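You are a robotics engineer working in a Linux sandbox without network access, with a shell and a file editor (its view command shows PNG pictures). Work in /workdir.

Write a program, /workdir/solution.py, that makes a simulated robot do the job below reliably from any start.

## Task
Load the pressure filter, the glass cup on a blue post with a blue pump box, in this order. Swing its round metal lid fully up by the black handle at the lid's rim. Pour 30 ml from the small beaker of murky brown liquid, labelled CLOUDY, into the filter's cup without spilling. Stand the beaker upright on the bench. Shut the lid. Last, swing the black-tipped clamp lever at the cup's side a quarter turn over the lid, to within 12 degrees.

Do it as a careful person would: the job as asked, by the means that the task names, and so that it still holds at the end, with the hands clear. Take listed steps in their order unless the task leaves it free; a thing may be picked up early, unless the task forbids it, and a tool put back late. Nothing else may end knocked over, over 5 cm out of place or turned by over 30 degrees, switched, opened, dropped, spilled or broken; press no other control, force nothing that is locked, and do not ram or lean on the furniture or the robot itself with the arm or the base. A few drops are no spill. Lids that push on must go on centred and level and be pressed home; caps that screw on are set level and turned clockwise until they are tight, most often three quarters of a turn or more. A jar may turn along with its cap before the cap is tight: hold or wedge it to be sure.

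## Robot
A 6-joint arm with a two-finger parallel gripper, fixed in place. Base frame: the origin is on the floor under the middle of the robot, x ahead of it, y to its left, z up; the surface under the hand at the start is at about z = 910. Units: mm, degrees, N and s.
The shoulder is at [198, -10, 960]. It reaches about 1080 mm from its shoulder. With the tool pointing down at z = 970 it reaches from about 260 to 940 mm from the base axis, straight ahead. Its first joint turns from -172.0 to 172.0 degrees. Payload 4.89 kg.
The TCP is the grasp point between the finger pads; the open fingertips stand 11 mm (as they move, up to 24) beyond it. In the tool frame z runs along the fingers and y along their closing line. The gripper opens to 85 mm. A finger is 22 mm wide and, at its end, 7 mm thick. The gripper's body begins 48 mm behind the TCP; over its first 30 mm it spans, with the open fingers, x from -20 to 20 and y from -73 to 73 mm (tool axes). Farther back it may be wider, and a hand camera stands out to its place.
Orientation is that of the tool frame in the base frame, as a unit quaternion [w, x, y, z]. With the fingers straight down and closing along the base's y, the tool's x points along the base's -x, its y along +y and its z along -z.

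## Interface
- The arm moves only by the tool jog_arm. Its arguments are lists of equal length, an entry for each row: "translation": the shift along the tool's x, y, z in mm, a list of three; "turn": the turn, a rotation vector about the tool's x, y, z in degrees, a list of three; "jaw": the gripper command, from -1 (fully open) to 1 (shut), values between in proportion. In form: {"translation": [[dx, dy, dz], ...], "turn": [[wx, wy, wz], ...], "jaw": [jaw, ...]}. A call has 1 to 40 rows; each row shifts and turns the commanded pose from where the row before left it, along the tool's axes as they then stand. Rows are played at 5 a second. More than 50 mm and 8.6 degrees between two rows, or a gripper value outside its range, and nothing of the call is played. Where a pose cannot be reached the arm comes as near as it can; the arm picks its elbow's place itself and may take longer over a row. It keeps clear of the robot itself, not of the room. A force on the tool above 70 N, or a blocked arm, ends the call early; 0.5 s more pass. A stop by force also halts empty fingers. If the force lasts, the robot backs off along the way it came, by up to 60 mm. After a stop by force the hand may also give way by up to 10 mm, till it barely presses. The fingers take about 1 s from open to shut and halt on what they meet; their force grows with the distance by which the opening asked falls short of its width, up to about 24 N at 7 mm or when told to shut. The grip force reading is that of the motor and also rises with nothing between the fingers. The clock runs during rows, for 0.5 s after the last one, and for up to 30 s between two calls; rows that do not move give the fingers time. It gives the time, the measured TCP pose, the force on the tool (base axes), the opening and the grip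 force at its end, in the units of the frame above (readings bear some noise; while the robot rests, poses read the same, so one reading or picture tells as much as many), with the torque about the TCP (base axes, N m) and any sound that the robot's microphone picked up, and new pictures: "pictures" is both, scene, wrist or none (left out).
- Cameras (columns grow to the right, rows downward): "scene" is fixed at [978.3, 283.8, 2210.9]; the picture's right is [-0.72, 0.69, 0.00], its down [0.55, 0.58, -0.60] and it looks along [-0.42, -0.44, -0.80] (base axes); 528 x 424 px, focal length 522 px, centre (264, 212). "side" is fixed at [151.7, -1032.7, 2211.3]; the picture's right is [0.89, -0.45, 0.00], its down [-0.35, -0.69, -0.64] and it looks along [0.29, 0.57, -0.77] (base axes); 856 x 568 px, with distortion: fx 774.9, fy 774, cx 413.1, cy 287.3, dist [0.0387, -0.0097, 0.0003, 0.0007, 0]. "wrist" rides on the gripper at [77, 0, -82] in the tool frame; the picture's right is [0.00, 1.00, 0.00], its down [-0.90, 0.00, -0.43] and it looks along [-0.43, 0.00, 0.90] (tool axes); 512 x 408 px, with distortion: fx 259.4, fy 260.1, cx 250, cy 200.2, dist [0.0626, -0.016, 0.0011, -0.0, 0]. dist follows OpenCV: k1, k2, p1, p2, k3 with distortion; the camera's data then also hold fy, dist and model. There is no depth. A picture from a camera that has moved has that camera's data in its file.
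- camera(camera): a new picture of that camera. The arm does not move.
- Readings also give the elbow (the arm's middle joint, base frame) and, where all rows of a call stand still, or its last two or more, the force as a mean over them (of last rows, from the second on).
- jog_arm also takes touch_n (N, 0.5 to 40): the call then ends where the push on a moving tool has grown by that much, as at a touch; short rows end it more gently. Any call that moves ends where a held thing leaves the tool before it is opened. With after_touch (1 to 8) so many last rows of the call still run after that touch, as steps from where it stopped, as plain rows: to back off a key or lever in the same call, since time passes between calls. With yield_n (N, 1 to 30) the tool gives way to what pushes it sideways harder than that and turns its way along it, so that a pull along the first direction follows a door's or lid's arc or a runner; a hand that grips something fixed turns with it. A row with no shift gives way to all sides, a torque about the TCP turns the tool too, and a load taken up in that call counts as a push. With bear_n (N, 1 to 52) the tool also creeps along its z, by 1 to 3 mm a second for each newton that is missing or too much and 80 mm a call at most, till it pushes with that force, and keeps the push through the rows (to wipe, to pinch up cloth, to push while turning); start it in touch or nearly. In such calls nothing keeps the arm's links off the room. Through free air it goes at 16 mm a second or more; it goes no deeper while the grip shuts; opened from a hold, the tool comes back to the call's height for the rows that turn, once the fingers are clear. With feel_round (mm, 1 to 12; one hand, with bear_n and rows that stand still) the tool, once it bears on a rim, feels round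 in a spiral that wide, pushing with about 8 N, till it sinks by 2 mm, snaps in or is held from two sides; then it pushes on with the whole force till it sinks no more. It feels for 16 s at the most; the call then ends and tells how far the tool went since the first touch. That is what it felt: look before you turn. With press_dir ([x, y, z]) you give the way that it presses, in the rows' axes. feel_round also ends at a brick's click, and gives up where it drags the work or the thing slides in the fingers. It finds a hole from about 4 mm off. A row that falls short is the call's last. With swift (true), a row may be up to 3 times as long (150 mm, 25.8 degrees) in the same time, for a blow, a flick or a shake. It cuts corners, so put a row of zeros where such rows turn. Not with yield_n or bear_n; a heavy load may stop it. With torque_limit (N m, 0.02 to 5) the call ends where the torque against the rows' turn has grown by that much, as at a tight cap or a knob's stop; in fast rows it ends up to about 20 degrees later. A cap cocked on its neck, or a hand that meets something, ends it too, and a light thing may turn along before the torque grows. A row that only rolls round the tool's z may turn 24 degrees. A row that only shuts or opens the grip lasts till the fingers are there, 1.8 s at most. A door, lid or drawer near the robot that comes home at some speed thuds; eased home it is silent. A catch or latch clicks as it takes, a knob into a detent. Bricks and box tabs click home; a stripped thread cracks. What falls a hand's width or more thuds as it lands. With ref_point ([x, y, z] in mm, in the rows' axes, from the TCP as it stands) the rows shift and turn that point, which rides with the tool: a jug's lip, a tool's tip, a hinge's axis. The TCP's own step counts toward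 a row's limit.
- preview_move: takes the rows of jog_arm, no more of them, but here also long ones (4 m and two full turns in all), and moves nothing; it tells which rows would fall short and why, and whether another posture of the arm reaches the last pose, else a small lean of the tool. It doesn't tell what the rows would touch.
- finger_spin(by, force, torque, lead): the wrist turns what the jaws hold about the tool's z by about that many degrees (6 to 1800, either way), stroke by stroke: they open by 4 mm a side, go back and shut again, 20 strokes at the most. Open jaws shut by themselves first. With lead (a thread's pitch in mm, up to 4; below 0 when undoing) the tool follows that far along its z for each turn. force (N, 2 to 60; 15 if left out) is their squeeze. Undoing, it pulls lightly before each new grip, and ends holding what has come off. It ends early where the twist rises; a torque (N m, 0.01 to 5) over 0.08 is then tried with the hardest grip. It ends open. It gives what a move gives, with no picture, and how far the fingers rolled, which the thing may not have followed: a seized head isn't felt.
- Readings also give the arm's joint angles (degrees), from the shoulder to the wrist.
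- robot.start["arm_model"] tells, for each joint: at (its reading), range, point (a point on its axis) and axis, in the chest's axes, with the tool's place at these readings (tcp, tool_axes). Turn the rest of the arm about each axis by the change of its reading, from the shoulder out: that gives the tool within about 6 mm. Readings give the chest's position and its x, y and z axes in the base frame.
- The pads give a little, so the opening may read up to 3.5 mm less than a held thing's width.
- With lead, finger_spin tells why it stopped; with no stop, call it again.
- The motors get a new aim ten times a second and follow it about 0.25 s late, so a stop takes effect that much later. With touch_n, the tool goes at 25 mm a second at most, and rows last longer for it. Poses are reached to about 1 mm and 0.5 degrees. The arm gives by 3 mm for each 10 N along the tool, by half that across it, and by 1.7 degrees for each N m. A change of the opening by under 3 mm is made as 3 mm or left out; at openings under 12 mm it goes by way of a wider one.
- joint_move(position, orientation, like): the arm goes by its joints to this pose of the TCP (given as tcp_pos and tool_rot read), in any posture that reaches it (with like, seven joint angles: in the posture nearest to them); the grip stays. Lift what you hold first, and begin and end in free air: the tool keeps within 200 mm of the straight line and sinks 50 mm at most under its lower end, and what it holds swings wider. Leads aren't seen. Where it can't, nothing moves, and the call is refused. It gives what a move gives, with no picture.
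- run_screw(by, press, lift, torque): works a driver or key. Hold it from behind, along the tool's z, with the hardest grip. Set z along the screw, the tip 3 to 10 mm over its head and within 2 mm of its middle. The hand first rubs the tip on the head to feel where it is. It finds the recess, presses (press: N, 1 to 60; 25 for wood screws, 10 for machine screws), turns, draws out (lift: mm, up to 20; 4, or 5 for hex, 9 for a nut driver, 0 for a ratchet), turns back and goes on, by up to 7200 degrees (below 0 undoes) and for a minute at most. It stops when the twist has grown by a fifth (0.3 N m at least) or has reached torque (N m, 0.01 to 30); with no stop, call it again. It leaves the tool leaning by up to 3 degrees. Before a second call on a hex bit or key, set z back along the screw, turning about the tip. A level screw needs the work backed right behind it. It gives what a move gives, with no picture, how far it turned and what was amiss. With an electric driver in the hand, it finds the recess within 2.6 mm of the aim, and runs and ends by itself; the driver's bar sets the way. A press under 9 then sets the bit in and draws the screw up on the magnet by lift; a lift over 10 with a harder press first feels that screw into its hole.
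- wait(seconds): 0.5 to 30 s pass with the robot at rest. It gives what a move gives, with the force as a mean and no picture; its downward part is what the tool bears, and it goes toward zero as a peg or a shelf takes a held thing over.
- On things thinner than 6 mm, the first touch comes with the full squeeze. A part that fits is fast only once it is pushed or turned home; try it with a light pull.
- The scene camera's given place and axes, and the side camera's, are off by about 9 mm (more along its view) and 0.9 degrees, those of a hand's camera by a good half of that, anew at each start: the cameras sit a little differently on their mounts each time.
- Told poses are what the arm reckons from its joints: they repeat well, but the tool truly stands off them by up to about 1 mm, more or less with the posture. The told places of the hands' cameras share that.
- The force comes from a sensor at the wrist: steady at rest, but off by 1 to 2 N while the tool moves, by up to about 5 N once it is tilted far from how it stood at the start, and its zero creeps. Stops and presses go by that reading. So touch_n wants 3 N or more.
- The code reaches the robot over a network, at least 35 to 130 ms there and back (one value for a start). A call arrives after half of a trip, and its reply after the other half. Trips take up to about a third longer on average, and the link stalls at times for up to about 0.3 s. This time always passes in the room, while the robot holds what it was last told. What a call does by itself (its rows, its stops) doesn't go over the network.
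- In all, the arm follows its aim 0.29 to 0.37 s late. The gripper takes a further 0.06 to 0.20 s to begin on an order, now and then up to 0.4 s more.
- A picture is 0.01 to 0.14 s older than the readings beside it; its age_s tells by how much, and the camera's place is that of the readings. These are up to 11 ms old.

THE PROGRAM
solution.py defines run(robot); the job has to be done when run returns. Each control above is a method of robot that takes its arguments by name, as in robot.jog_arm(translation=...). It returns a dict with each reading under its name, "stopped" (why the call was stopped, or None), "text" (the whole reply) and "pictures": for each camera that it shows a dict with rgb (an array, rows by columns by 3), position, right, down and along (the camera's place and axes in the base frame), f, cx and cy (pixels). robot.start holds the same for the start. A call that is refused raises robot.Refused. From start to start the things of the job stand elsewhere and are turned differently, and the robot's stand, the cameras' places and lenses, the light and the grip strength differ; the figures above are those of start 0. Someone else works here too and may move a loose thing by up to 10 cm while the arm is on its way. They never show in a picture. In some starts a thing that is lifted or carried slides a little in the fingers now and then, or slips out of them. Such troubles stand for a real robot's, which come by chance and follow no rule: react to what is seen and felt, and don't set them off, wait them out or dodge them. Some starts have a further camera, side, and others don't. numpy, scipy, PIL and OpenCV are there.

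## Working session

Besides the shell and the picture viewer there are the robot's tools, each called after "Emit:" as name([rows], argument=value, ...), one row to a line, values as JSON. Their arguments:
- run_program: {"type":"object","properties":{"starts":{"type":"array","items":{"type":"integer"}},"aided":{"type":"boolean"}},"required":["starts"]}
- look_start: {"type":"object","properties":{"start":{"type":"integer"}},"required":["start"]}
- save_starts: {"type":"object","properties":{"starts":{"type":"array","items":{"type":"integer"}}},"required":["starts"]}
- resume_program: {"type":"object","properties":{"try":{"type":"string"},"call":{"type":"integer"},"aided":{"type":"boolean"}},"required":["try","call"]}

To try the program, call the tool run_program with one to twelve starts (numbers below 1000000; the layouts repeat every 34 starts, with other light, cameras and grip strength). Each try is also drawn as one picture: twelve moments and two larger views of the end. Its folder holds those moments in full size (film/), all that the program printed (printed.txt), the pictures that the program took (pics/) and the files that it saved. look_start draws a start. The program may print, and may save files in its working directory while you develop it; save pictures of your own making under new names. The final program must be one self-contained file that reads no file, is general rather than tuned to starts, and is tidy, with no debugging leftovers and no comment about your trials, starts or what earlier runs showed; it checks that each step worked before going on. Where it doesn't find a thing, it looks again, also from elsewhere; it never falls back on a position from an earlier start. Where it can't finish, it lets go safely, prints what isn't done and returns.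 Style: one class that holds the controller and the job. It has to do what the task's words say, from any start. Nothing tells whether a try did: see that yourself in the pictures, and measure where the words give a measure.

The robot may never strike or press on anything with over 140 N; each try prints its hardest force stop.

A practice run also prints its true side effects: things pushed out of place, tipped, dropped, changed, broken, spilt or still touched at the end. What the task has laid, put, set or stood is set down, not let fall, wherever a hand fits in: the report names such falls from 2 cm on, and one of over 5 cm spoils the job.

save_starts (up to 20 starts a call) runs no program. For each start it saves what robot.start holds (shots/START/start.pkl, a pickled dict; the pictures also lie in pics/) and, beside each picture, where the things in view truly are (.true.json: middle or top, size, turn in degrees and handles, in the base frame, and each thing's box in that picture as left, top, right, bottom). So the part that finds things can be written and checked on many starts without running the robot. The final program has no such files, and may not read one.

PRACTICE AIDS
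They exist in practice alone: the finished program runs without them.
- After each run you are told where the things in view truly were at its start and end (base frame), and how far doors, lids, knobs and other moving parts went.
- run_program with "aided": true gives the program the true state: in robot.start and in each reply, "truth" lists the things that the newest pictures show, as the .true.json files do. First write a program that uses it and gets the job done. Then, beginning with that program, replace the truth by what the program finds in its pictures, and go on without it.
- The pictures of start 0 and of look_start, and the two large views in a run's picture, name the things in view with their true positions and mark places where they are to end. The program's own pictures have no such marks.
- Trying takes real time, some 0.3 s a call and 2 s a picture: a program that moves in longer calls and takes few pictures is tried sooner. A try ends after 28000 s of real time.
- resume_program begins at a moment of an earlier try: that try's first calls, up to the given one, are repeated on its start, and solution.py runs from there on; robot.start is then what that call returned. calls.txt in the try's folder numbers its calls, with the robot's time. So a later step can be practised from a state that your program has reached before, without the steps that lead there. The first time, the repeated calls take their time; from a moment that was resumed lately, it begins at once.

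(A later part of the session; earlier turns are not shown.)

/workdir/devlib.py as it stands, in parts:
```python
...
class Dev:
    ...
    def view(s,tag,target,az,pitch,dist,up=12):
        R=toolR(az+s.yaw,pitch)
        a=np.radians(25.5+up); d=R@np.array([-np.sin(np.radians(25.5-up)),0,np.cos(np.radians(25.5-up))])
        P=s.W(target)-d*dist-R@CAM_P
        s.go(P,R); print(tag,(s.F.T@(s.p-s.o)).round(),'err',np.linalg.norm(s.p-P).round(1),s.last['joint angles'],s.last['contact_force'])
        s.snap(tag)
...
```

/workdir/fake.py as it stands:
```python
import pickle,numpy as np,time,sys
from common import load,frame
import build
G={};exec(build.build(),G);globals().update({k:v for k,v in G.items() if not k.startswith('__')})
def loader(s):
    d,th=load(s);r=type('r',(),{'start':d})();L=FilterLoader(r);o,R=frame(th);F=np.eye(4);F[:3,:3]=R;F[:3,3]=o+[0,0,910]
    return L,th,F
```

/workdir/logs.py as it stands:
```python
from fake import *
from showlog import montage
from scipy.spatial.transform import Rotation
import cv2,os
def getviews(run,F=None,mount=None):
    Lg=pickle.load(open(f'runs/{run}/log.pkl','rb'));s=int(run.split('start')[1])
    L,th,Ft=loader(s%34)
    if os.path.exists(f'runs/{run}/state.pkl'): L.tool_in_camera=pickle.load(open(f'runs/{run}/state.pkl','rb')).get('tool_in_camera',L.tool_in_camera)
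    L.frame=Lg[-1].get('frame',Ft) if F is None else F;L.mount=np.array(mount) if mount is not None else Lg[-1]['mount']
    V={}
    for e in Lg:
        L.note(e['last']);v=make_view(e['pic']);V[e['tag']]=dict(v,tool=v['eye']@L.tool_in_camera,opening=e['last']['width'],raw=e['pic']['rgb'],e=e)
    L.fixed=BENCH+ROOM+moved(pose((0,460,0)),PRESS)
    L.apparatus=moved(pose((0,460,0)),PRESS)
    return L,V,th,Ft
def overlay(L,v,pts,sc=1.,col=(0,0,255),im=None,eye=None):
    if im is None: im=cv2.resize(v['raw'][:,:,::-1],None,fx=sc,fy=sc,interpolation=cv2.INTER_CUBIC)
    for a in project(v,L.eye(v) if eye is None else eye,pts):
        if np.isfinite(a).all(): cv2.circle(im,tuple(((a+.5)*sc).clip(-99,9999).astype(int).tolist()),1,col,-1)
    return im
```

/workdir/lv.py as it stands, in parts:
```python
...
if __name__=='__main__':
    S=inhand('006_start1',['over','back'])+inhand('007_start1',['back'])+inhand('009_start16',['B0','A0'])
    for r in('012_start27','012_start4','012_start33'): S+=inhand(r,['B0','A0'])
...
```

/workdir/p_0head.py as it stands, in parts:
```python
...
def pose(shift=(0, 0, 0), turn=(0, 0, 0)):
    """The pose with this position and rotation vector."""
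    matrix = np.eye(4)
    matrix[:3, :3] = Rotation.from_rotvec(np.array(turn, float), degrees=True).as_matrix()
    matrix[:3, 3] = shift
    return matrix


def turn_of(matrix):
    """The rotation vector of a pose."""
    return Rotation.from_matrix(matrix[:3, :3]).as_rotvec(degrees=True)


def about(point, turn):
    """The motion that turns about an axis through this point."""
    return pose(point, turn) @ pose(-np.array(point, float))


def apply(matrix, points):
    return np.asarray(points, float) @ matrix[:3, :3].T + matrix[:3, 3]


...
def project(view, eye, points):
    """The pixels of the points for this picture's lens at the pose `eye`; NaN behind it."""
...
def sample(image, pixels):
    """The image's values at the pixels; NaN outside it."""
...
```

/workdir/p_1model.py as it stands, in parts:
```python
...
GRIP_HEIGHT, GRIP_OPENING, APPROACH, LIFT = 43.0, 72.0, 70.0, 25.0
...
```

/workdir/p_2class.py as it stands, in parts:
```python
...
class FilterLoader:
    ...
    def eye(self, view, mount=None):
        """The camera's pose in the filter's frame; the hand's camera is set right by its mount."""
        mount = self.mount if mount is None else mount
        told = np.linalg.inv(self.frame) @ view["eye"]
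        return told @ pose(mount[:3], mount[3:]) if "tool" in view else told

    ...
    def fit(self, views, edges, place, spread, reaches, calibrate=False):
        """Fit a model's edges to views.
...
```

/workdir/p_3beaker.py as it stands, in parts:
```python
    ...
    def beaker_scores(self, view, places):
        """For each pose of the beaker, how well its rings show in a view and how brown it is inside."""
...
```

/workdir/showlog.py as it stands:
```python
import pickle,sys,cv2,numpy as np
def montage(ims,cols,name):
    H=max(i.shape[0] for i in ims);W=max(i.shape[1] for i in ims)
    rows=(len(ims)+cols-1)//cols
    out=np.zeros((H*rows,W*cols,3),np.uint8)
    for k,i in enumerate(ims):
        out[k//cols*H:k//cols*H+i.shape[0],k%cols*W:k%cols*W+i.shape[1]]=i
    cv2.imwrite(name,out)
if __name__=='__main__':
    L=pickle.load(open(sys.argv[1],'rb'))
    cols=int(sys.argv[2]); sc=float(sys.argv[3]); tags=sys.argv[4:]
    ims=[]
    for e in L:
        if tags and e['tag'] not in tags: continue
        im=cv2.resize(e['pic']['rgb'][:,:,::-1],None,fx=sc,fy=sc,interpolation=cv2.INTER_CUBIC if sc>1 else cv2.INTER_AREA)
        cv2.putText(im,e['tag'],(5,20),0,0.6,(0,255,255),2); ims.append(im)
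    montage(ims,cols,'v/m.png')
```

View /workdir/v/m.png

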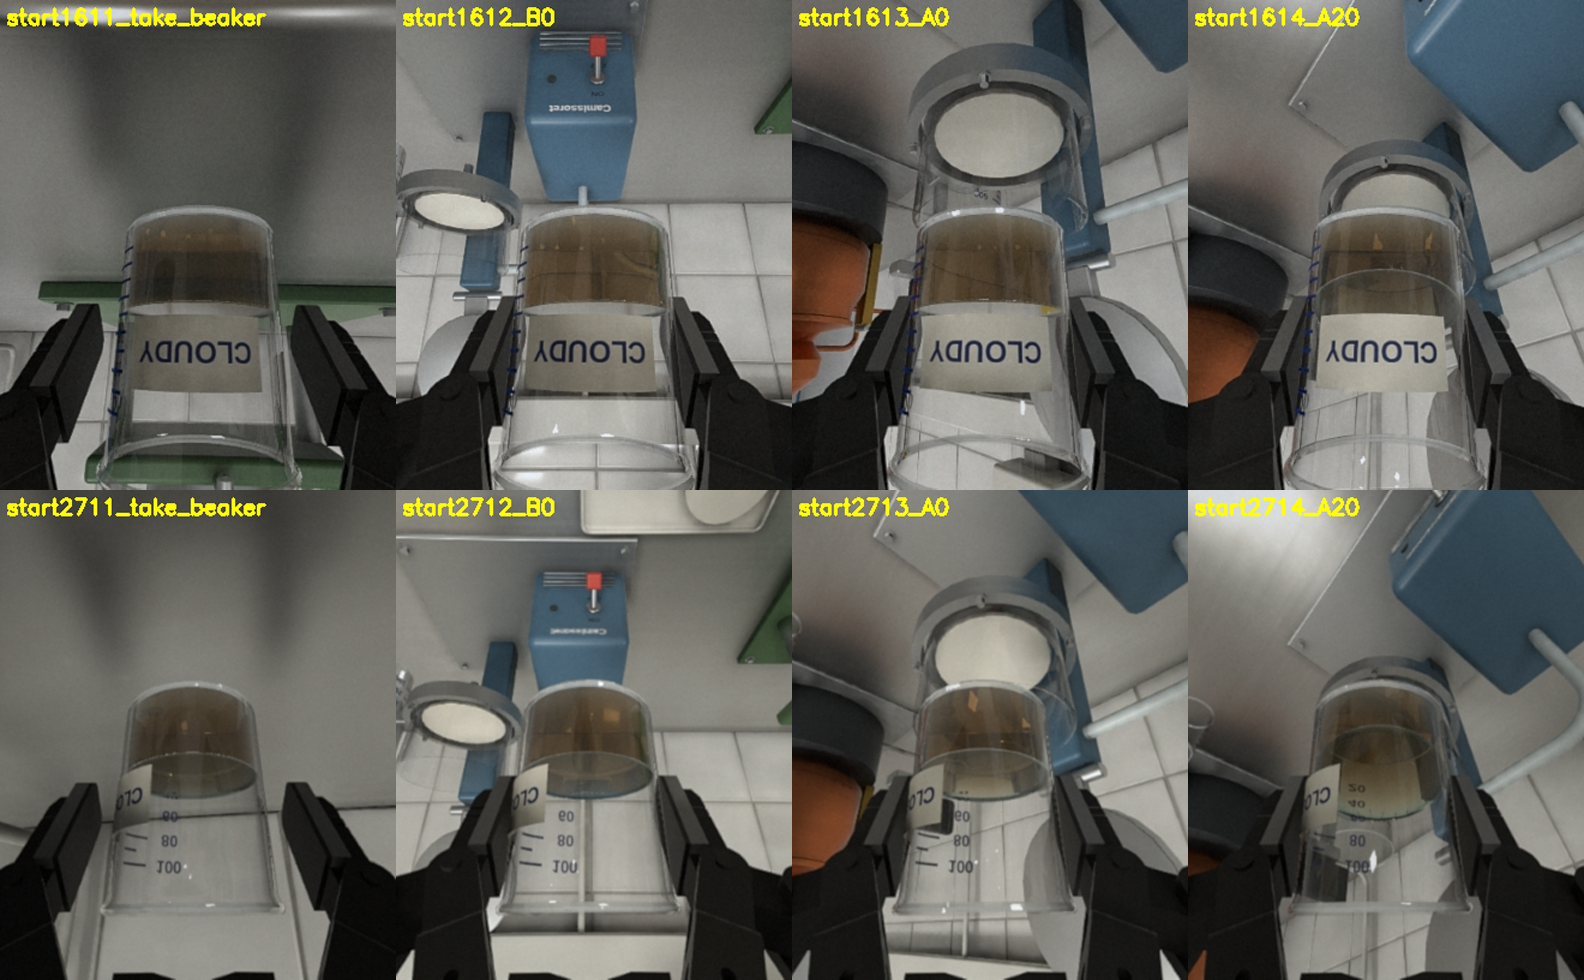

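View /workdir/v/m2.png

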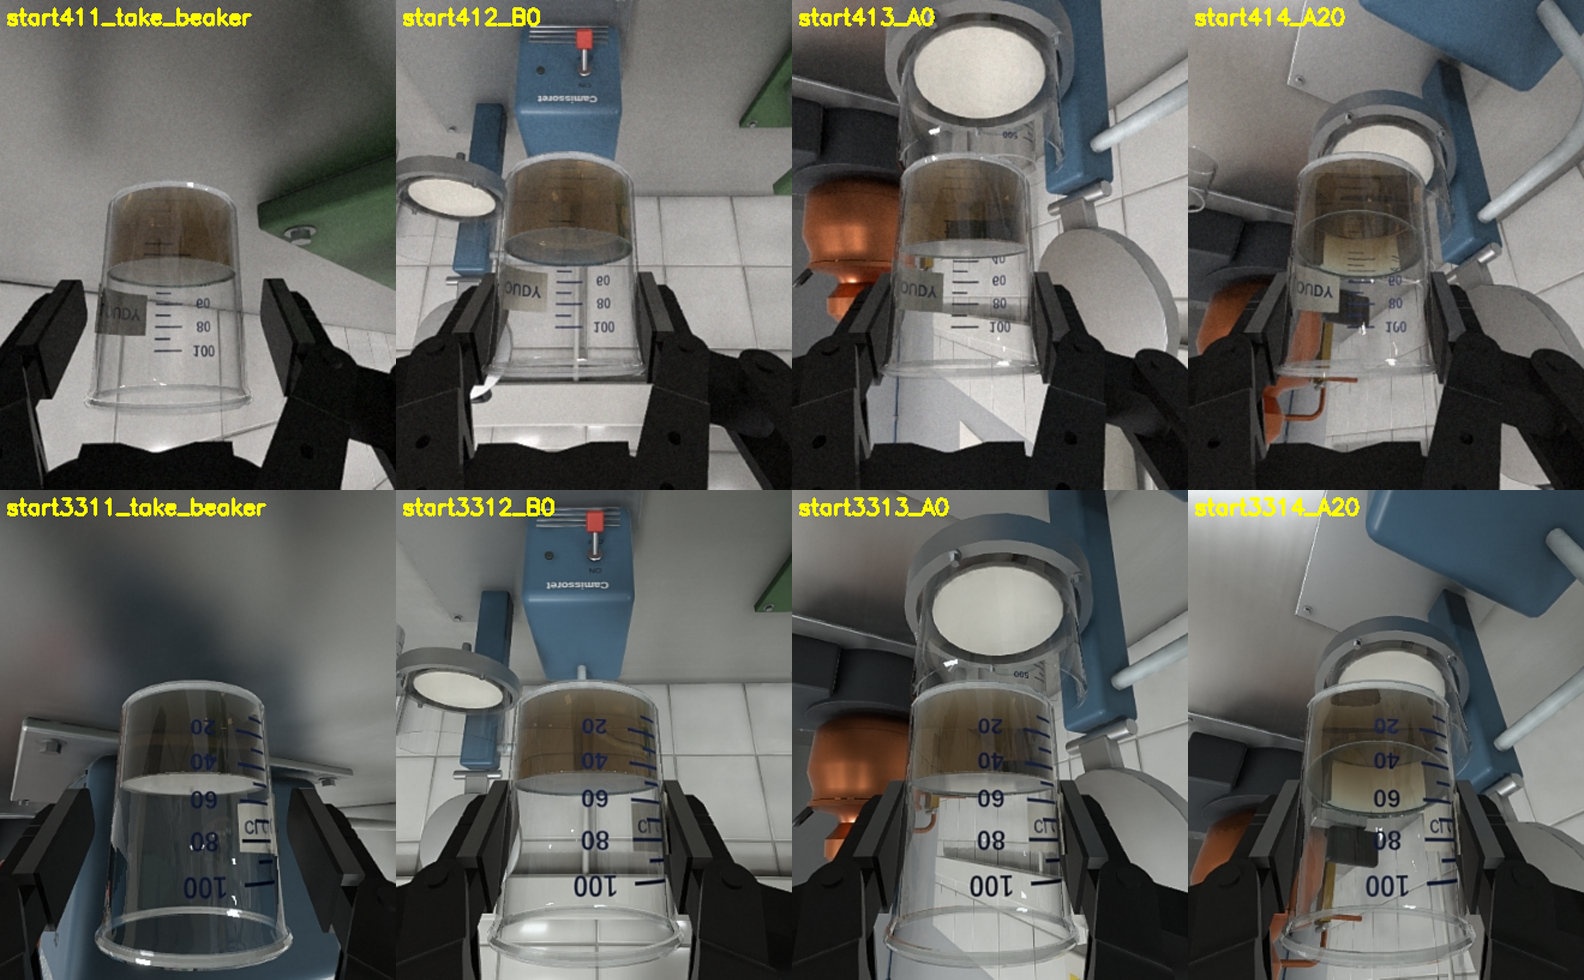

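```bash
cd /workdir && cat > t12.py <<'E'
from logs import *
for run in ('009_start16','012_start27','012_start4','012_start33'):
    L,V,th,F=getviews(run)
    for k in list(V)[-5:]:
        e=V[k]['e'];bs=[t for t in e['truth'] or [] if 'beaker' in t['name']]
        tool=V[k]['tool']
        for b in bs:
            if run=='012_start4' and k.startswith('12'): print(b)
            p=apply(np.linalg.inv(tool),b.get('middle') or b.get('top'))
            if np.linalg.norm(p)<100: print(run,k,p.round(1),b.get('size'),b.get('turn'),'w',e['last']['width'],'pitch',np.degrees(np.arcsin(-tool[2,2])).round(1), None if e['held'] is None else apply(e['held'],(0,0,36)).round(1))
E
python3 t12.py; cat runs/012_start4/printed.txt; tail -32 runs/012_start4/calls.txt | cut -c1-200
```

```text
beaker [128.5 324.9   0. ] mount [ 6.8  5.7 -8.3  0.3  0.3  0.3]
lid 100.3
took [128.7 324.6   0. ] 45.0 54.0
heading -65 13.0
real 351 pics 26 16 ['5_find_press', '6_find_beaker', '7_look_at_beaker', '8_measure_lid', '9_look_at_beaker', '10_take_beaker', '11_take_beaker', '12_B0', '13_A0', '14_A20', '15_A38']
25 43.5 s jog_arm
26 43.5 s preview_move
27 49.6 s jog_arm
28 52.1 s jog_arm
29 54.0 s jog_arm
30 61.5 s jog_arm
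31 63.4 s jog_arm
32 65.1 s jog_arm
33 65.1 s preview_move
34 68.2 s jog_arm
35 68.3 s camera
36 71.2 s jog_arm
37 71.2 s preview_move
38 75.1 s jog_arm
39 75.2 s camera
40 75.6 s preview_move
41 77.9 s jog_arm
42 77.9 s camera
43 82.2 s jog_arm
44 82.2 s camera
45 85.0 s jog_arm
46 86.6 s jog_arm
47 86.7 s preview_move
48 91.4 s jog_arm
49 91.5 s camera
50 92.3 s preview_move
51 95.6 s jog_arm
52 95.6 s camera
53 99.6 s jog_arm
54 99.6 s camera
55 103.0 s jog_arm
56 103.0 s cameraTraceback (most recent call last):
  File "/workdir/t12.py", line 9, in <module>
    p=apply(np.linalg.inv(tool),b.get('middle') or b.get('top'))
  File "<string>", line 31, in apply
ValueError: matmul: Input operand 0 does not have enough dimensions (has 0, gufunc core with signature (n?,k),(k,m?)->(n?,m?) requires 1)
```

```bash
cd /workdir && python3 - <<'E'
from logs import *
L,V,th,F=getviews('012_start4')
for k in list(V)[-5:]:
    e=V[k]['e'];print(k,[t for t in e['truth'] or [] if 'beaker' in t['name']])
E
```

```text
11_take_beaker [{'name': 'small beaker', 'centre': [748.0, 155.0, 946.0], 'size': [57.0, 54.0, 72.0], 'yaw': 149.0, 'tilt': 0, 'foot_top_z': [910.0, 982.0]}]
12_B0 [{'name': 'small beaker', 'centre': [466.0, -50.0, 1194.0], 'size': [57.0, 54.0, 72.0], 'yaw': 108.0, 'tilt': 1, 'foot_top_z': [1157.0, 1230.0]}]
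13_A0 [{'name': 'small beaker', 'centre': [595.0, -132.0, 1199.0], 'size': [57.0, 54.0, 72.0], 'yaw': 43.0, 'tilt': 8, 'foot_top_z': [1159.0, 1240.0]}, {'name': 'small beaker', 'centre': [447.0, -420.0, 946.0], 'size': [57.0, 54.0, 72.0], 'yaw': 90.0, 'tilt': 0, 'foot_top_z': [910.0, 982.0]}]
14_A20 [{'name': 'small beaker', 'centre': [588.0, -124.0, 1197.0], 'size': [57.0, 54.0, 72.0], 'yaw': 42.0, 'tilt': 15, 'foot_top_z': [1153.0, 1240.0]}, {'name': 'small beaker', 'centre': [447.0, -420.0, 946.0], 'size': [57.0, 54.0, 72.0], 'yaw': 90.0, 'tilt': 0, 'foot_top_z': [910.0, 982.0]}]
15_A38 [{'name': 'small beaker', 'centre': [587.0, -118.0, 1189.0], 'size': [57.0, 54.0, 72.0], 'yaw': 40.0, 'tilt': 33, 'foot_top_z': [1140.0, 1238.0]}, {'name': 'small beaker', 'centre': [447.0, -420.0, 946.0], 'size': [57.0, 54.0, 72.0], 'yaw': 90.0, 'tilt': 0, 'foot_top_z': [910.0, 982.0]}]
```

```bash
cd /workdir && cat > t12.py <<'E'
from logs import *
import sys
for run in sys.argv[1:] or ('009_start16','012_start27','012_start4','012_start33'):
    L,V,th,F=getviews(run)
    for k in list(V):
        e=V[k]['e'];bs=[t for t in e['truth'] or [] if 'beaker' in t['name']]
        tool=V[k]['tool']
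        for b in bs:
            p=apply(np.linalg.inv(tool),b['centre'])
            if np.linalg.norm(p)<40: print(run,k,'true in tool',p.round(1),'tilt',b['tilt'],'w',e['last']['width'],'pitch',np.degrees(np.arcsin(-tool[2,2])).round(1), None if e['held'] is None else apply(e['held'],(0,0,36)).round(1))
E
python3 t12.py
```

```text
009_start16 11_take_beaker true in tool [4.7 0.2 4.1] tilt 0 w 72.1 pitch 44.8 None
009_start16 12_B0 true in tool [4.1 0.3 4.5] tilt 1 w 54.2 pitch 45.0 [4.2 0.  4.2]
009_start16 13_A0 true in tool [3.8 0.5 4.6] tilt 0 w 54.2 pitch 44.8 [ 3.1 -0.5  3.6]
009_start16 14_A20 true in tool [3.1 0.6 4.7] tilt 20 w 54.2 pitch 64.3 [ 3.4 -0.3  3. ]
009_start16 15_A38 true in tool [ 3.1 -0.4  4.5] tilt 37 w 54.2 pitch 81.9 [ 3.4 -0.3  3. ]
012_start27 11_take_beaker true in tool [ 6.1  0.1 11.2] tilt 0 w 72.5 pitch 54.7 None
012_start27 12_B0 true in tool [ 5.5 -0.1 11.3] tilt 1 w 56.2 pitch 55.1 [ 4.   0.  11.7]
012_start27 13_A0 true in tool [ 5.7 -0.1 11.6] tilt 3 w 56.2 pitch 57.7 [ 7.2 -0.7  3.2]
012_start27 14_A20 true in tool [ 4.8 -0.4 11.9] tilt 22 w 56.2 pitch 76.5 [ 6.7 -1.7  3.8]
012_start27 15_A38 true in tool [ 5.3 -0.5 11.9] tilt 41 w 56.2 pitch 84.8 [ 6.7 -1.7  3.8]
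012_start4 11_take_beaker true in tool [ 4.7 -1.3 11. ] tilt 0 w 72.0 pitch 44.9 None
012_start4 12_B0 true in tool [13.3 -0.5 15.4] tilt 1 w 53.6 pitch 44.9 [ 4.9  0.  10.9]
012_start4 13_A0 true in tool [13.7  1.1 16.4] tilt 8 w 53.6 pitch 35.1 [13.9 -0.3 16.8]
012_start4 14_A20 true in tool [13.1  0.  15.9] tilt 15 w 53.6 pitch 58.4 [13.4  0.6 18.2]
012_start4 15_A38 true in tool [13.4  0.8 15.8] tilt 33 w 53.6 pitch 76.5 [13.4  0.6 18.2]
012_start33 11_take_beaker true in tool [4.9 1.8 9.9] tilt 0 w 72.0 pitch 45.1 None
012_start33 12_B0 true in tool [ 5.1  0.5 10.6] tilt 0 w 54.0 pitch 44.7 [ 4.9  0.  10.9]
012_start33 13_A0 true in tool [5.  0.2 9.4] tilt 1 w 54.0 pitch 44.5 [ 5.5 -0.2 10. ]
012_start33 14_A20 true in tool [4.7 0.8 9.7] tilt 20 w 54.0 pitch 65.0 [ 5.3 -0.6 10.4]
012_start33 15_A38 true in tool [ 5.4  0.6 10.2] tilt 37 w 53.6 pitch 82.4 [ 5.3 -0.6 10.4]
```

```bash
cd /workdir && cat > t11.py <<'E'
from logs import *
ims=[]
for run,tag in (('012_start4','12_B0'),('012_start27','13_A0'),('009_start16','13_A0')):
    L,V,th,F=getviews(run)
    im=V[tag]['raw'][110:408,160:350,::-1].copy()
    ims.append(cv2.resize(im,None,fx=3,fy=3,interpolation=cv2.INTER_CUBIC))
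montage(ims,3,'v/m.png')
E
python3 t11.py
```

```text
(no output)
```

View /workdir/v/m.png

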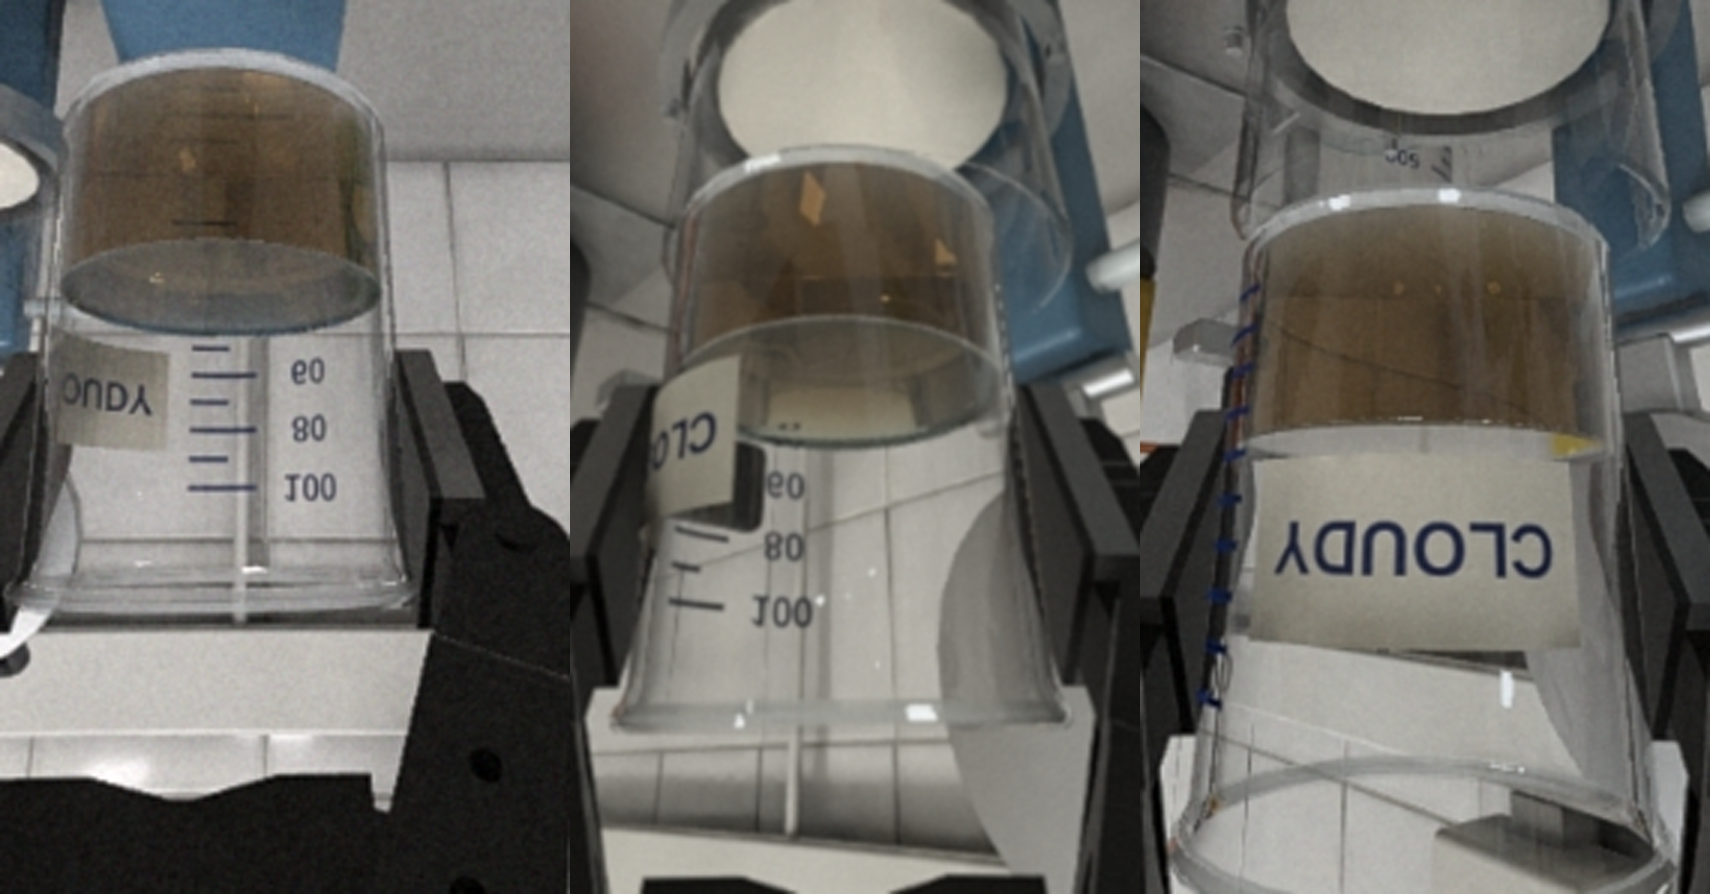

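```bash
cd /workdir && cat > t13.py <<'E'
from logs import *
def fit_hold(self, view, expected, verbose=True):
    tool, middle = np.linalg.inv(self.frame) @ view["tool"], (0, 0, GRIP_HEIGHT)
    shifts = np.array([pose((x, 0, z)) for x in np.arange(-12, 12.1, 1.5) for z in np.arange(-21, 9.1, 0.75)])
    out=[]
    for pitches, play in (([0], 0.02), (range(-24, 25, 2), 3)):
        places = np.concatenate([tool @ expected @ about(middle, (0, pitch, 0)) @ shifts for pitch in pitches])
        sc=self.beaker_scores(view, places)[0]
        rough = places[sc.argmax()]
        place, share = self.fit([view], beaker_edges, lambda v: rough @ pose(v[:3]) @ about(middle, (v[3], v[4], 0)), [3, 1.5, 3, 0.5, play], (6, 4, 2.5))
        out.append((np.linalg.inv(tool) @ place, share, self.beaker_scores(view, place[None])[0][0]))
    return out
if __name__=='__main__':
  for run in sys.argv[1:] or ('009_start16','012_start27','012_start4','012_start33'):
    L,V,th,F=getviews(run);ks=list(V)[-5:];nom=V[ks[1]]['e']['held']
    for k in ks:
        e=V[k]['e'];tool=V[k]['tool']
        p=min((apply(np.linalg.inv(tool),t['centre']) for t in e['truth'] if 'beaker' in t['name']),key=np.linalg.norm)
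        s=''
        for H,sh,sc in fit_hold(L,V[k],nom):
            s+=f" | err {(np.linalg.inv(nom)[:3,:3]@(apply(H,(0,0,36))-p)).round(1)} rot {turn_of(np.linalg.inv(nom)@H)[:2].round(1)} {sh:.2f} {sc:.2f}"
        print(run[9:],k[:6],s)
E
python3 t13.py
```

```text
16 11_tak  | err [ 0.6 -0.   1.4] rot [0.2 0. ] 0.90 0.85 | err [ 0.1 -0.   1.6] rot [0.2 0.7] 0.88 0.88
16 12_B0  | err [-0.2 -0.7  1.4] rot [ 0.3 -0. ] 0.65 0.68 | err [ 13.6  -0.3 -15.1] rot [ 0.1 -5.5] 0.60 0.70
16 13_A0  | err [-0.2 -0.7  1.1] rot [0.1 0. ] 0.70 0.72 | err [-0.4 -0.7  1.2] rot [0.1 0.4] 0.72 0.72
16 14_A20  | err [-0.4 -1.1  0.6] rot [0.2 0. ] 0.72 0.72 | err [-1.6 -1.5  1.1] rot [0.2 1.5] 0.80 0.82
16 15_A38  | err [-0.7  0.2  0.4] rot [0.1 0. ] 0.87 0.78 | err [-0.9  0.2  0.5] rot [0.1 0.4] 0.87 0.82
27 11_tak  | err [ 1.7 -1.1  0.6] rot [-0.  0.] 0.50 0.60 | err [ 2.3 -1.   0. ] rot [-0.  -0.4] 0.47 0.54
27 12_B0  | err [-7.2 -0.9  6.7] rot [-0.  0.] 0.66 0.76 | err [-6.1 -0.6  5.6] rot [ 0.4 -2.6] 0.76 0.87
27 13_A0  | err [ 0.8 -1.2  0.7] rot [-0.  0.] 0.67 0.65 | err [-7.1  0.4  5.7] rot [-0.4 -1.9] 0.58 0.61
27 14_A20  | err [-2.1  1.1  0.5] rot [0.2 0. ] 0.59 0.58 | err [-2.   1.1  0.5] rot [0.1 0.2] 0.59 0.59
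27 15_A38  | err [ 0.3 -0.8  0.7] rot [0.1 0. ] 0.80 0.79 | err [ 0.3 -0.8  0.7] rot [0.1 0.3] 0.80 0.78
4 11_tak  | err [-0.3  0.9 -0. ] rot [0.1 0. ] 0.80 0.83 | err [-0.2  0.9 -0.1] rot [0.  0.5] 0.81 0.84
4 12_B0  | err [-3.5  0.7  2. ] rot [ 0. -0.] 0.72 0.73 | err [-5.6  0.8  3.4] rot [-0.  -3.9] 0.88 0.89
4 13_A0  | err [-1.1 -1.   1. ] rot [0.2 0. ] 0.65 0.65 | err [-1.9 -1.3  1.1] rot [-0.  -5.8] 0.66 0.82
4 14_A20  | err [-8.2  0.3  2. ] rot [ 0. -0.] 0.56 0.58 | err [-8.3  0.4  2.1] rot [ 0.  -0.5] 0.61 0.59
4 15_A38  | err [-4.4 -1.   2.8] rot [ 0.1 -0. ] 0.70 0.69 | err [-0.2 -1.1 -0.1] rot [0.1 1.9] 0.79 0.72
33 11_tak  | err [-0.1 -0.8 -0.3] rot [-0.1  0. ] 0.94 0.95 | err [-0.1 -0.8 -0.3] rot [-0.1  0.2] 0.95 0.96
33 12_B0  | err [-0.6 -0.6  0.1] rot [0.1 0. ] 0.75 0.82 | err [-0.6 -0.7  0.1] rot [0.1 0.1] 0.78 0.83
33 13_A0  | err [ 0.6 -0.7 -0.9] rot [0.3 0. ] 0.75 0.70 | err [ 0.5 -0.8 -0.9] rot [0.2 0.3] 0.78 0.73
33 14_A20  | err [ 0.6 -1.3 -0.9] rot [-0.2 -0. ] 0.67 0.66 | err [ 0.6 -1.5 -0.8] rot [-0.2 -0.8] 0.59 0.67
33 15_A38  | err [ 0.3 -1.2 -0.2] rot [-0.2  0. ] 0.80 0.83 | err [ 0.3 -1.2 -0.2] rot [-0.2  0.1] 0.81 0.83
```

```bash
cd /workdir && cat > t14.py <<'E'
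from logs import *
# wall profile: brightness against the distance of the sight line from the axis, under the true hold
ims=[]
for run in ('009_start16','012_start27','012_start4','012_start33'):
    L,V,th,F=getviews(run);ks=list(V)[-5:];nom=V[ks[1]]['e']['held']
    P=[min((apply(np.linalg.inv(V[k]['tool']),t['centre']) for t in V[k]['e']['truth'] if 'beaker' in t['name']),key=np.linalg.norm) for k in ks]
    p=np.mean(P[1:],0);H=pose(p-apply(nom,(0,0,36)))@nom
    for k in ks[1:]:
        v=V[k];B=np.linalg.inv(L.frame)@v['tool']@H;eye=np.linalg.inv(B)@L.eye(v);e=eye[:3,3];d=np.hypot(*e[:2]);a0=np.arctan2(e[1],e[0])
        rs=np.arange(20,33,.25);hs=np.arange(78,-3,-.25);st=[]
        for s in(-1,1):
            a=a0+s*np.arccos(rs/d)
            Q=np.stack(np.broadcast_arrays(rs*np.cos(a),rs*np.sin(a),hs[:,None]),-1)
            im=np.nan_to_num(sample(v['rgb'],project(v,eye,Q)))[:,:,::-1].astype(np.uint8).copy()
            im[::12,26]=(0,0,255)
            st.append(im[:,::s])
        ims.append(cv2.resize(np.concatenate(st,1),None,fx=2,fy=1.5))
montage(ims,8,'v/m.png')
E
python3 t14.py
```

```text
(no output)
```

View /workdir/v/m.png

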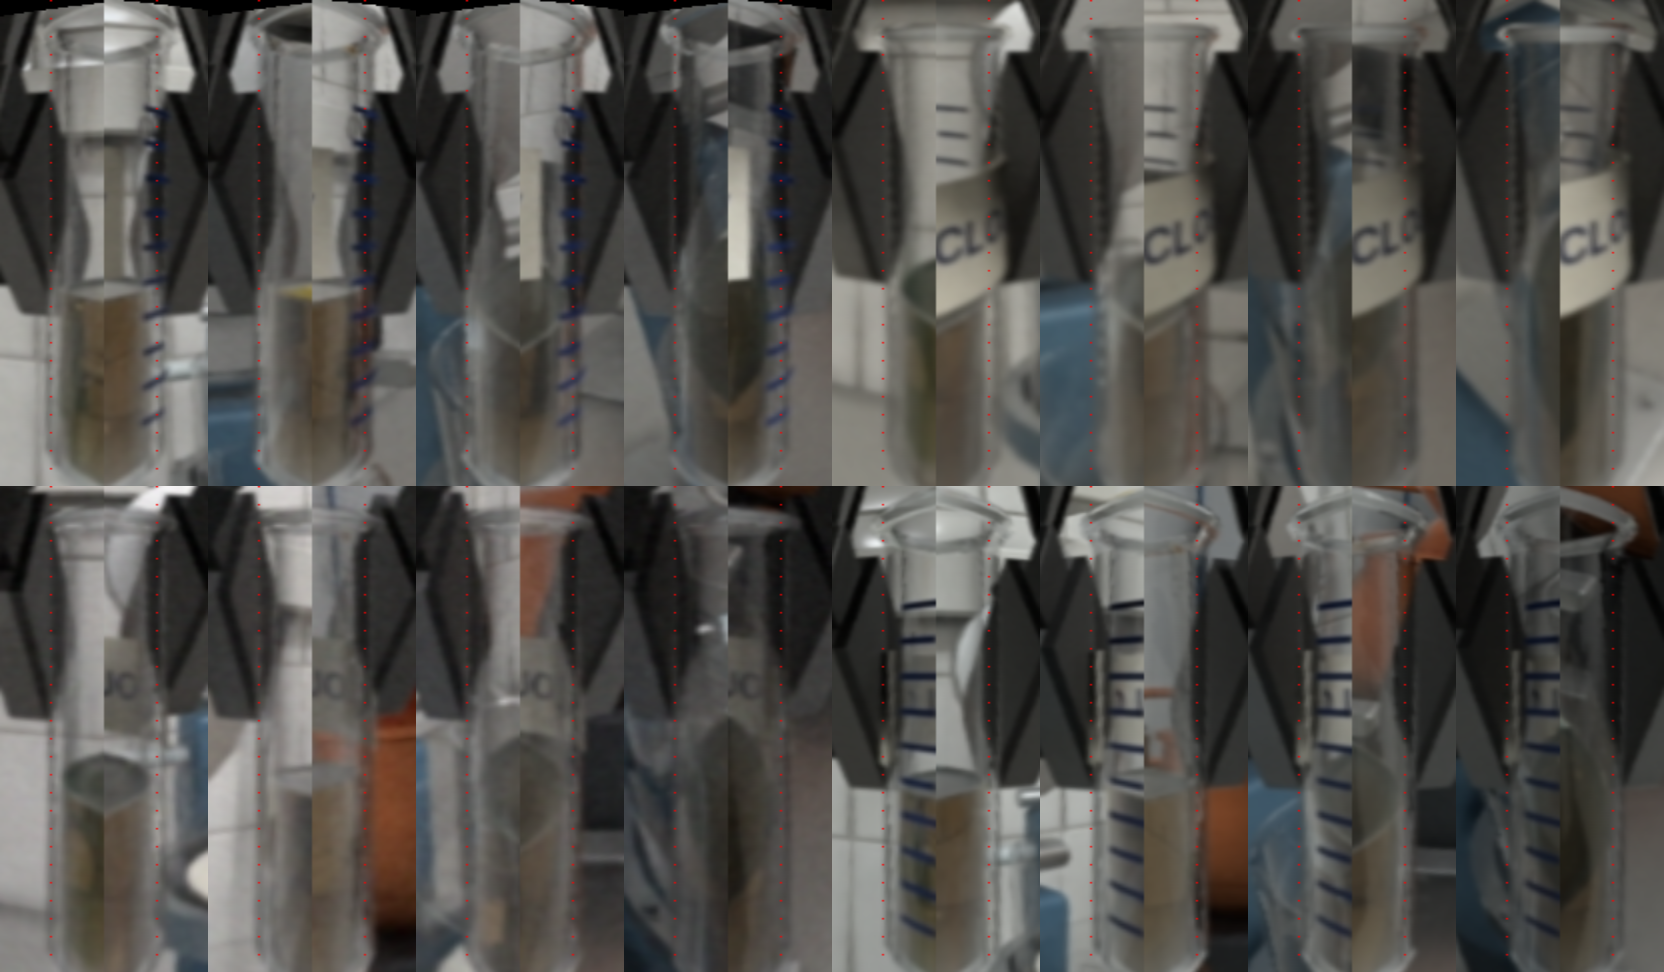

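```bash
cd /workdir && cat > t15.py <<'E'
from logs import *
def ink(v):
    k=np.ones((9,9),np.uint8);log=v['log']
    blue=cv2.morphologyEx(log[...,2]-log[...,0],cv2.MORPH_TOPHAT,k)
    dark=cv2.morphologyEx(log[...,0],cv2.MORPH_BLACKHAT,k)
    return np.minimum(2*blue,dark)
if __name__=='__main__':
  ims=[]
  for run in ('009_start16','012_start27','012_start4','012_start33'):
    L,V,th,F=getviews(run);ks=list(V)[-5:]
    for k in ks[:4]:
        ims.append(cv2.cvtColor((ink(V[k])[110:400,150:360]*300).clip(0,255).astype(np.uint8),cv2.COLOR_GRAY2BGR))
  montage(ims,8,'v/m.png')
E
python3 t15.py
```

```text
(no output)
```

View /workdir/v/m.png

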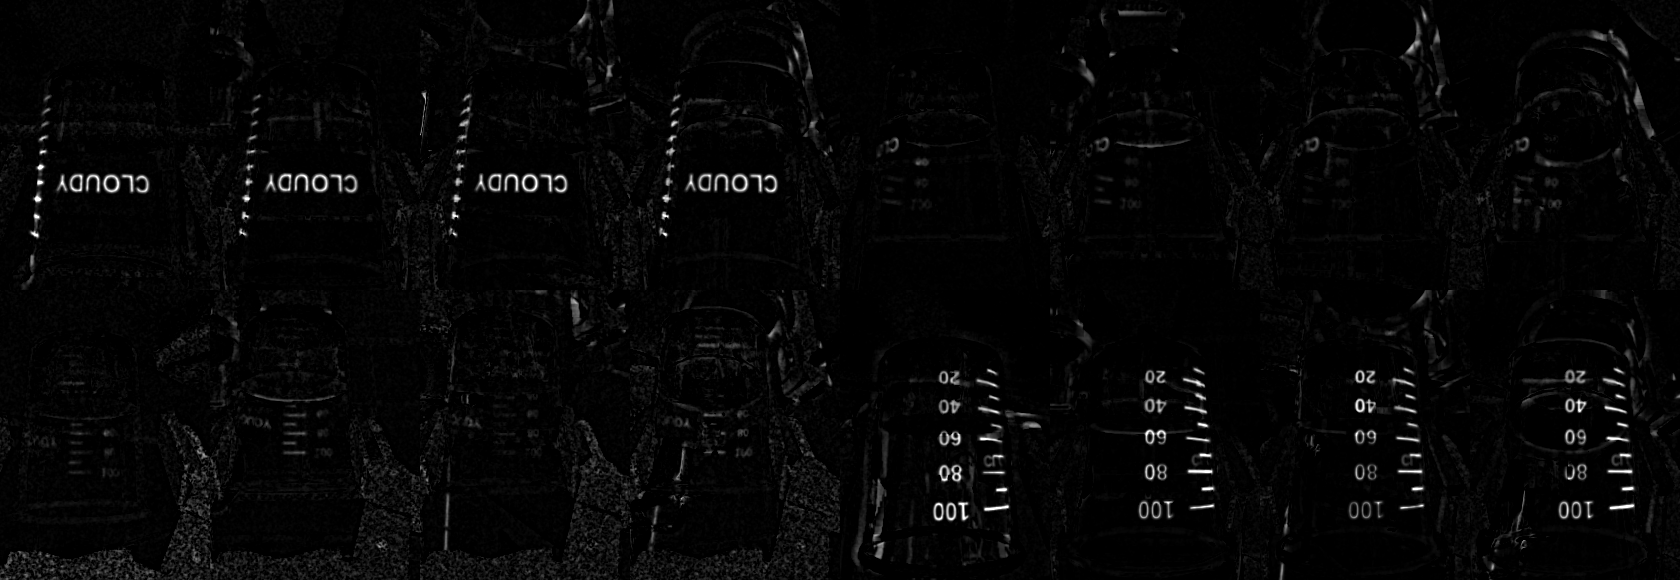

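```bash
cd /workdir && cat > t16.py <<'E'
from logs import *
def data():
    for run in ('009_start16','012_start27','012_start4','012_start33'):
        L,V,th,F=getviews(run);ks=list(V)[-5:];nom=V[ks[1]]['e']['held']
        P=[min((apply(np.linalg.inv(V[k]['tool']),t['centre']) for t in V[k]['e']['truth'] if 'beaker' in t['name']),key=np.linalg.norm) for k in ks]
        p=np.mean(P[1:],0);H=pose(p-apply(nom,(0,0,36)))@nom
        for k in ks[1:]: yield run[9:]+' '+k[3:],L,V[k],H
    for run,tags in(('006_start1',['over','back']),('007_start1',['back'])):
        L,V,th,F=getviews(run)
        for tag in tags:
            v=[V[k] for k in V if k.endswith(tag)][-1];yield run[:3]+tag,L,v,L.fit_hold(v,v['e']['held'])
def strip(L,v,H,phis,hs,r=25.2):
    B=np.linalg.inv(L.frame)@v['tool']@H;up=B[2,:3]
    x,y=r*np.cos(np.radians(phis)),r*np.sin(np.radians(phis))
    P=np.stack(np.broadcast_arrays(x,y,hs[:,None]-(x*up[0]+y*up[1])/up[2]),-1)
    return sample(v['rgb'],project(v,L.eye(v),apply(B,P)))
if __name__=='__main__':
    ims=[];hs=np.arange(42,2,-.1)
    for name,L,v,H in data():
        im=np.nan_to_num(np.concatenate([strip(L,v,H,np.arange(120,240,1.4),hs),strip(L,v,H,np.arange(70,-70,-1.7),hs)],1))[:,:,::-1].astype(np.uint8).copy()
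        for z in range(5,42,5): cv2.line(im,(80,420-z*10),(92,420-z*10),(0,0,255),1)
        cv2.putText(im,name,(5,20),0,0.6,(0,255,255),2);ims.append(im)
    montage(ims,10,'v/m.png')
E
python3 t16.py
```

```text
(no output)
```

View /workdir/v/m.png

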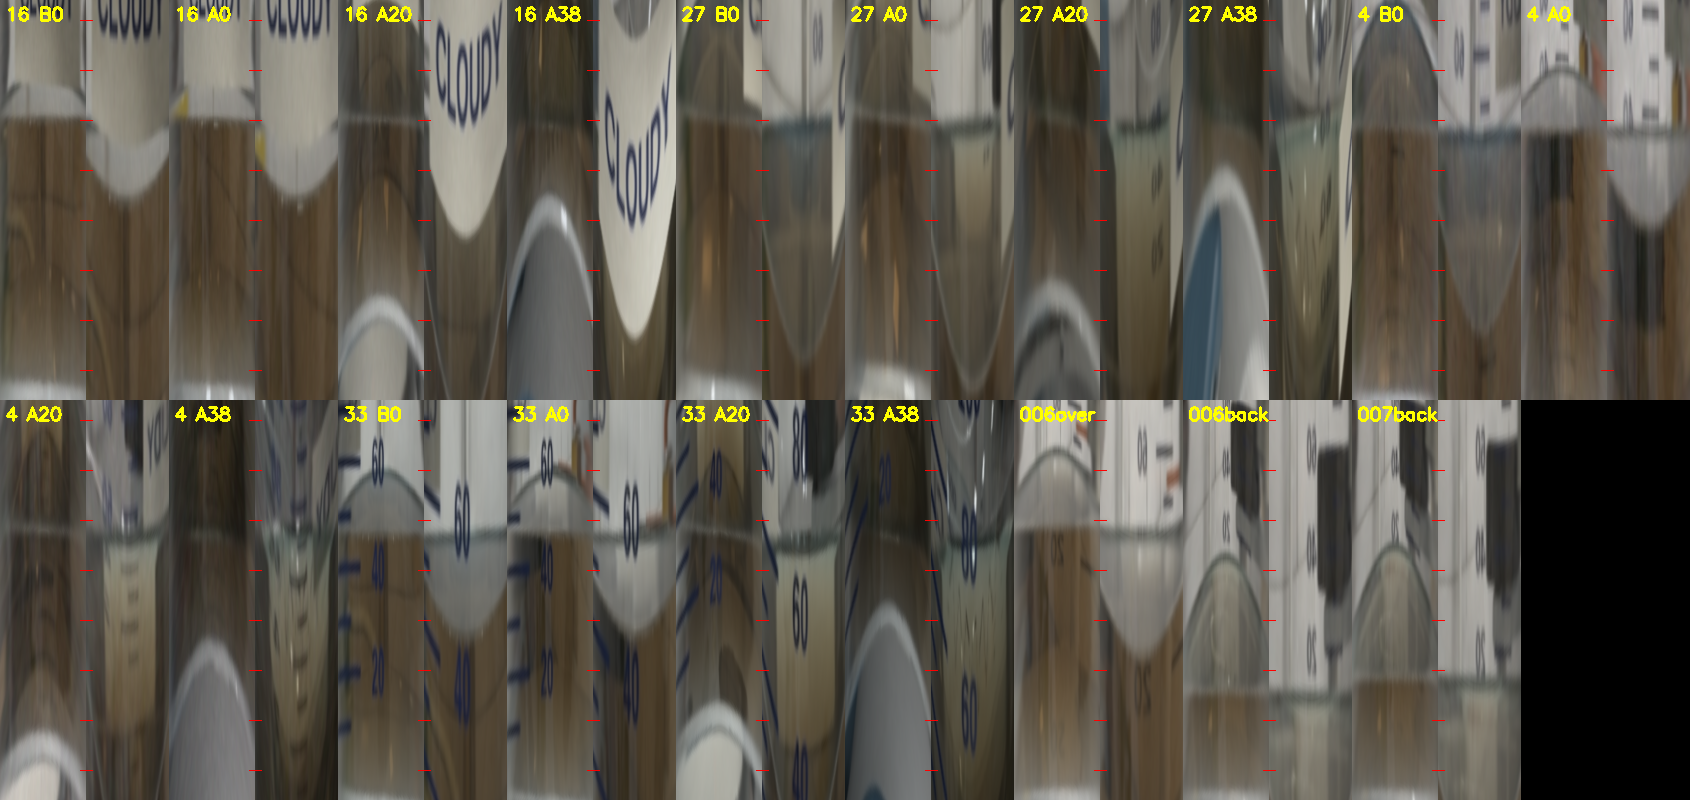

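```bash
cd /workdir && cat > t17.py <<'E'
from t16 import *
hs=np.arange(7,45,.1)
def resp(L,v,H):
    B=np.linalg.inv(L.frame)@v['tool']@H;up=B[2,:3];out=[]
    def strip(a0,a1):
        phis=np.radians(np.linspace(a0,a1,41));x,y=25.2*np.cos(phis),25.2*np.sin(phis)
        z=hs[:,None,None]+np.array([-.9,0,.9])[:,None]-(x*up[0]+y*up[1])/up[2]
        P=np.stack(np.broadcast_arrays(x,y,z),-1)
        s=np.nan_to_num(sample(v['log'],project(v,L.eye(v),apply(B,P))))
        return np.moveaxis(s.mean(-1),1,0),np.moveaxis(s[...,0]-s[...,2],1,0),z[:,1]>6
    (lo,mid,hi),(clo,_,chi),ok=strip(125,235)
    out+=[np.tanh((hi-lo)/.3)*ok,np.tanh((clo-chi)/.2)*ok,np.tanh((mid-(lo+hi)/2)/.1)*ok]
    (lo,mid,hi),_,ok=strip(-55,55)
    out+=[np.tanh(((lo+hi)/2-mid)/.15)*ok]
    return np.array([o.mean(1) for o in out])
if __name__=='__main__':
  for name,L,v,H in data():
    r=resp(L,v,H);s=name.ljust(8)
    for q in list(r)+[r.sum(0)]:
        k=q.argmax();s+=f' | {hs[k]:.1f} {q[k]:.2f} ({q[abs(hs-hs[k])>2].max():.2f})'
    print(s)
E
python3 t17.py
```

```text
16 B0    | 30.1 0.94 (0.20) | 29.9 0.92 (0.43) | 30.8 0.95 (0.43) | 39.4 0.46 (0.29) | 30.6 2.62 (0.70)
16 A0    | 30.0 0.94 (0.28) | 29.2 0.60 (0.44) | 30.8 0.91 (0.45) | 39.6 0.48 (0.31) | 30.6 2.21 (0.81)
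16 A20   | 29.2 0.75 (0.66) | 29.3 0.58 (0.34) | 30.1 0.95 (0.47) | 18.0 0.31 (0.20) | 29.9 1.62 (1.23)
16 A38   | 44.1 0.51 (0.14) | 29.2 0.52 (0.08) | 29.2 0.33 (0.27) | 7.9 0.25 (0.15) | 44.6 0.66 (0.44)
27 B0    | 29.4 0.61 (0.38) | 29.6 0.71 (0.25) | 30.2 0.58 (0.15) | 29.4 0.73 (0.10) | 29.7 2.02 (0.39)
27 A0    | 29.4 0.69 (0.28) | 29.5 0.62 (0.24) | 30.3 0.69 (0.30) | 29.2 0.75 (0.12) | 29.7 1.94 (0.55)
27 A20   | 29.2 0.22 (0.19) | 29.6 0.46 (0.10) | 30.3 0.39 (0.09) | 29.5 0.56 (0.12) | 29.6 1.31 (0.30)
27 A38   | 44.7 0.14 (0.07) | 29.2 0.31 (0.00) | 28.9 0.22 (0.05) | 31.0 0.53 (0.09) | 31.0 0.24 (0.20)
4 B0     | 28.6 0.64 (0.41) | 28.9 0.80 (0.21) | 29.4 0.74 (0.44) | 28.3 0.84 (0.30) | 28.9 1.87 (0.58)
4 A0     | 28.9 0.86 (0.39) | 29.2 0.57 (0.28) | 29.6 0.77 (0.30) | 28.8 0.77 (0.41) | 29.1 2.58 (0.65)
4 A20    | 28.2 0.63 (0.29) | 28.3 0.47 (0.18) | 29.1 0.83 (0.24) | 28.3 0.76 (0.20) | 28.7 2.00 (0.49)
4 A38    | 43.5 0.14 (0.10) | 27.7 0.49 (0.13) | 28.3 0.42 (0.16) | 41.6 0.25 (0.24) | 28.0 0.67 (0.39)
33 B0    | 28.4 0.86 (0.31) | 28.9 0.84 (0.31) | 29.1 0.85 (0.50) | 28.3 0.86 (0.21) | 28.7 2.63 (0.70)
33 A0    | 28.4 0.87 (0.52) | 29.1 0.65 (0.42) | 29.2 0.88 (0.49) | 28.3 0.70 (0.21) | 28.8 2.43 (0.75)
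33 A20   | 28.0 0.53 (0.35) | 28.2 0.47 (0.29) | 28.9 0.61 (0.20) | 27.7 0.69 (0.32) | 28.0 1.22 (0.57)
33 A38   | 44.3 0.28 (0.17) | 27.8 0.36 (0.23) | 28.4 0.23 (0.15) | 28.0 0.59 (0.19) | 28.0 0.84 (0.35)
006over  | 29.1 0.90 (0.24) | 29.3 0.74 (0.16) | 29.8 0.91 (0.36) | 28.6 0.92 (0.32) | 29.2 2.06 (0.57)
006back  | 12.4 0.65 (0.36) | 12.6 0.76 (0.13) | 13.1 0.81 (0.35) | 12.2 0.79 (0.37) | 12.7 2.38 (0.82)
007back  | 13.7 0.70 (0.38) | 14.0 0.80 (0.18) | 14.5 0.87 (0.35) | 13.7 0.81 (0.41) | 14.1 2.70 (0.57)
```

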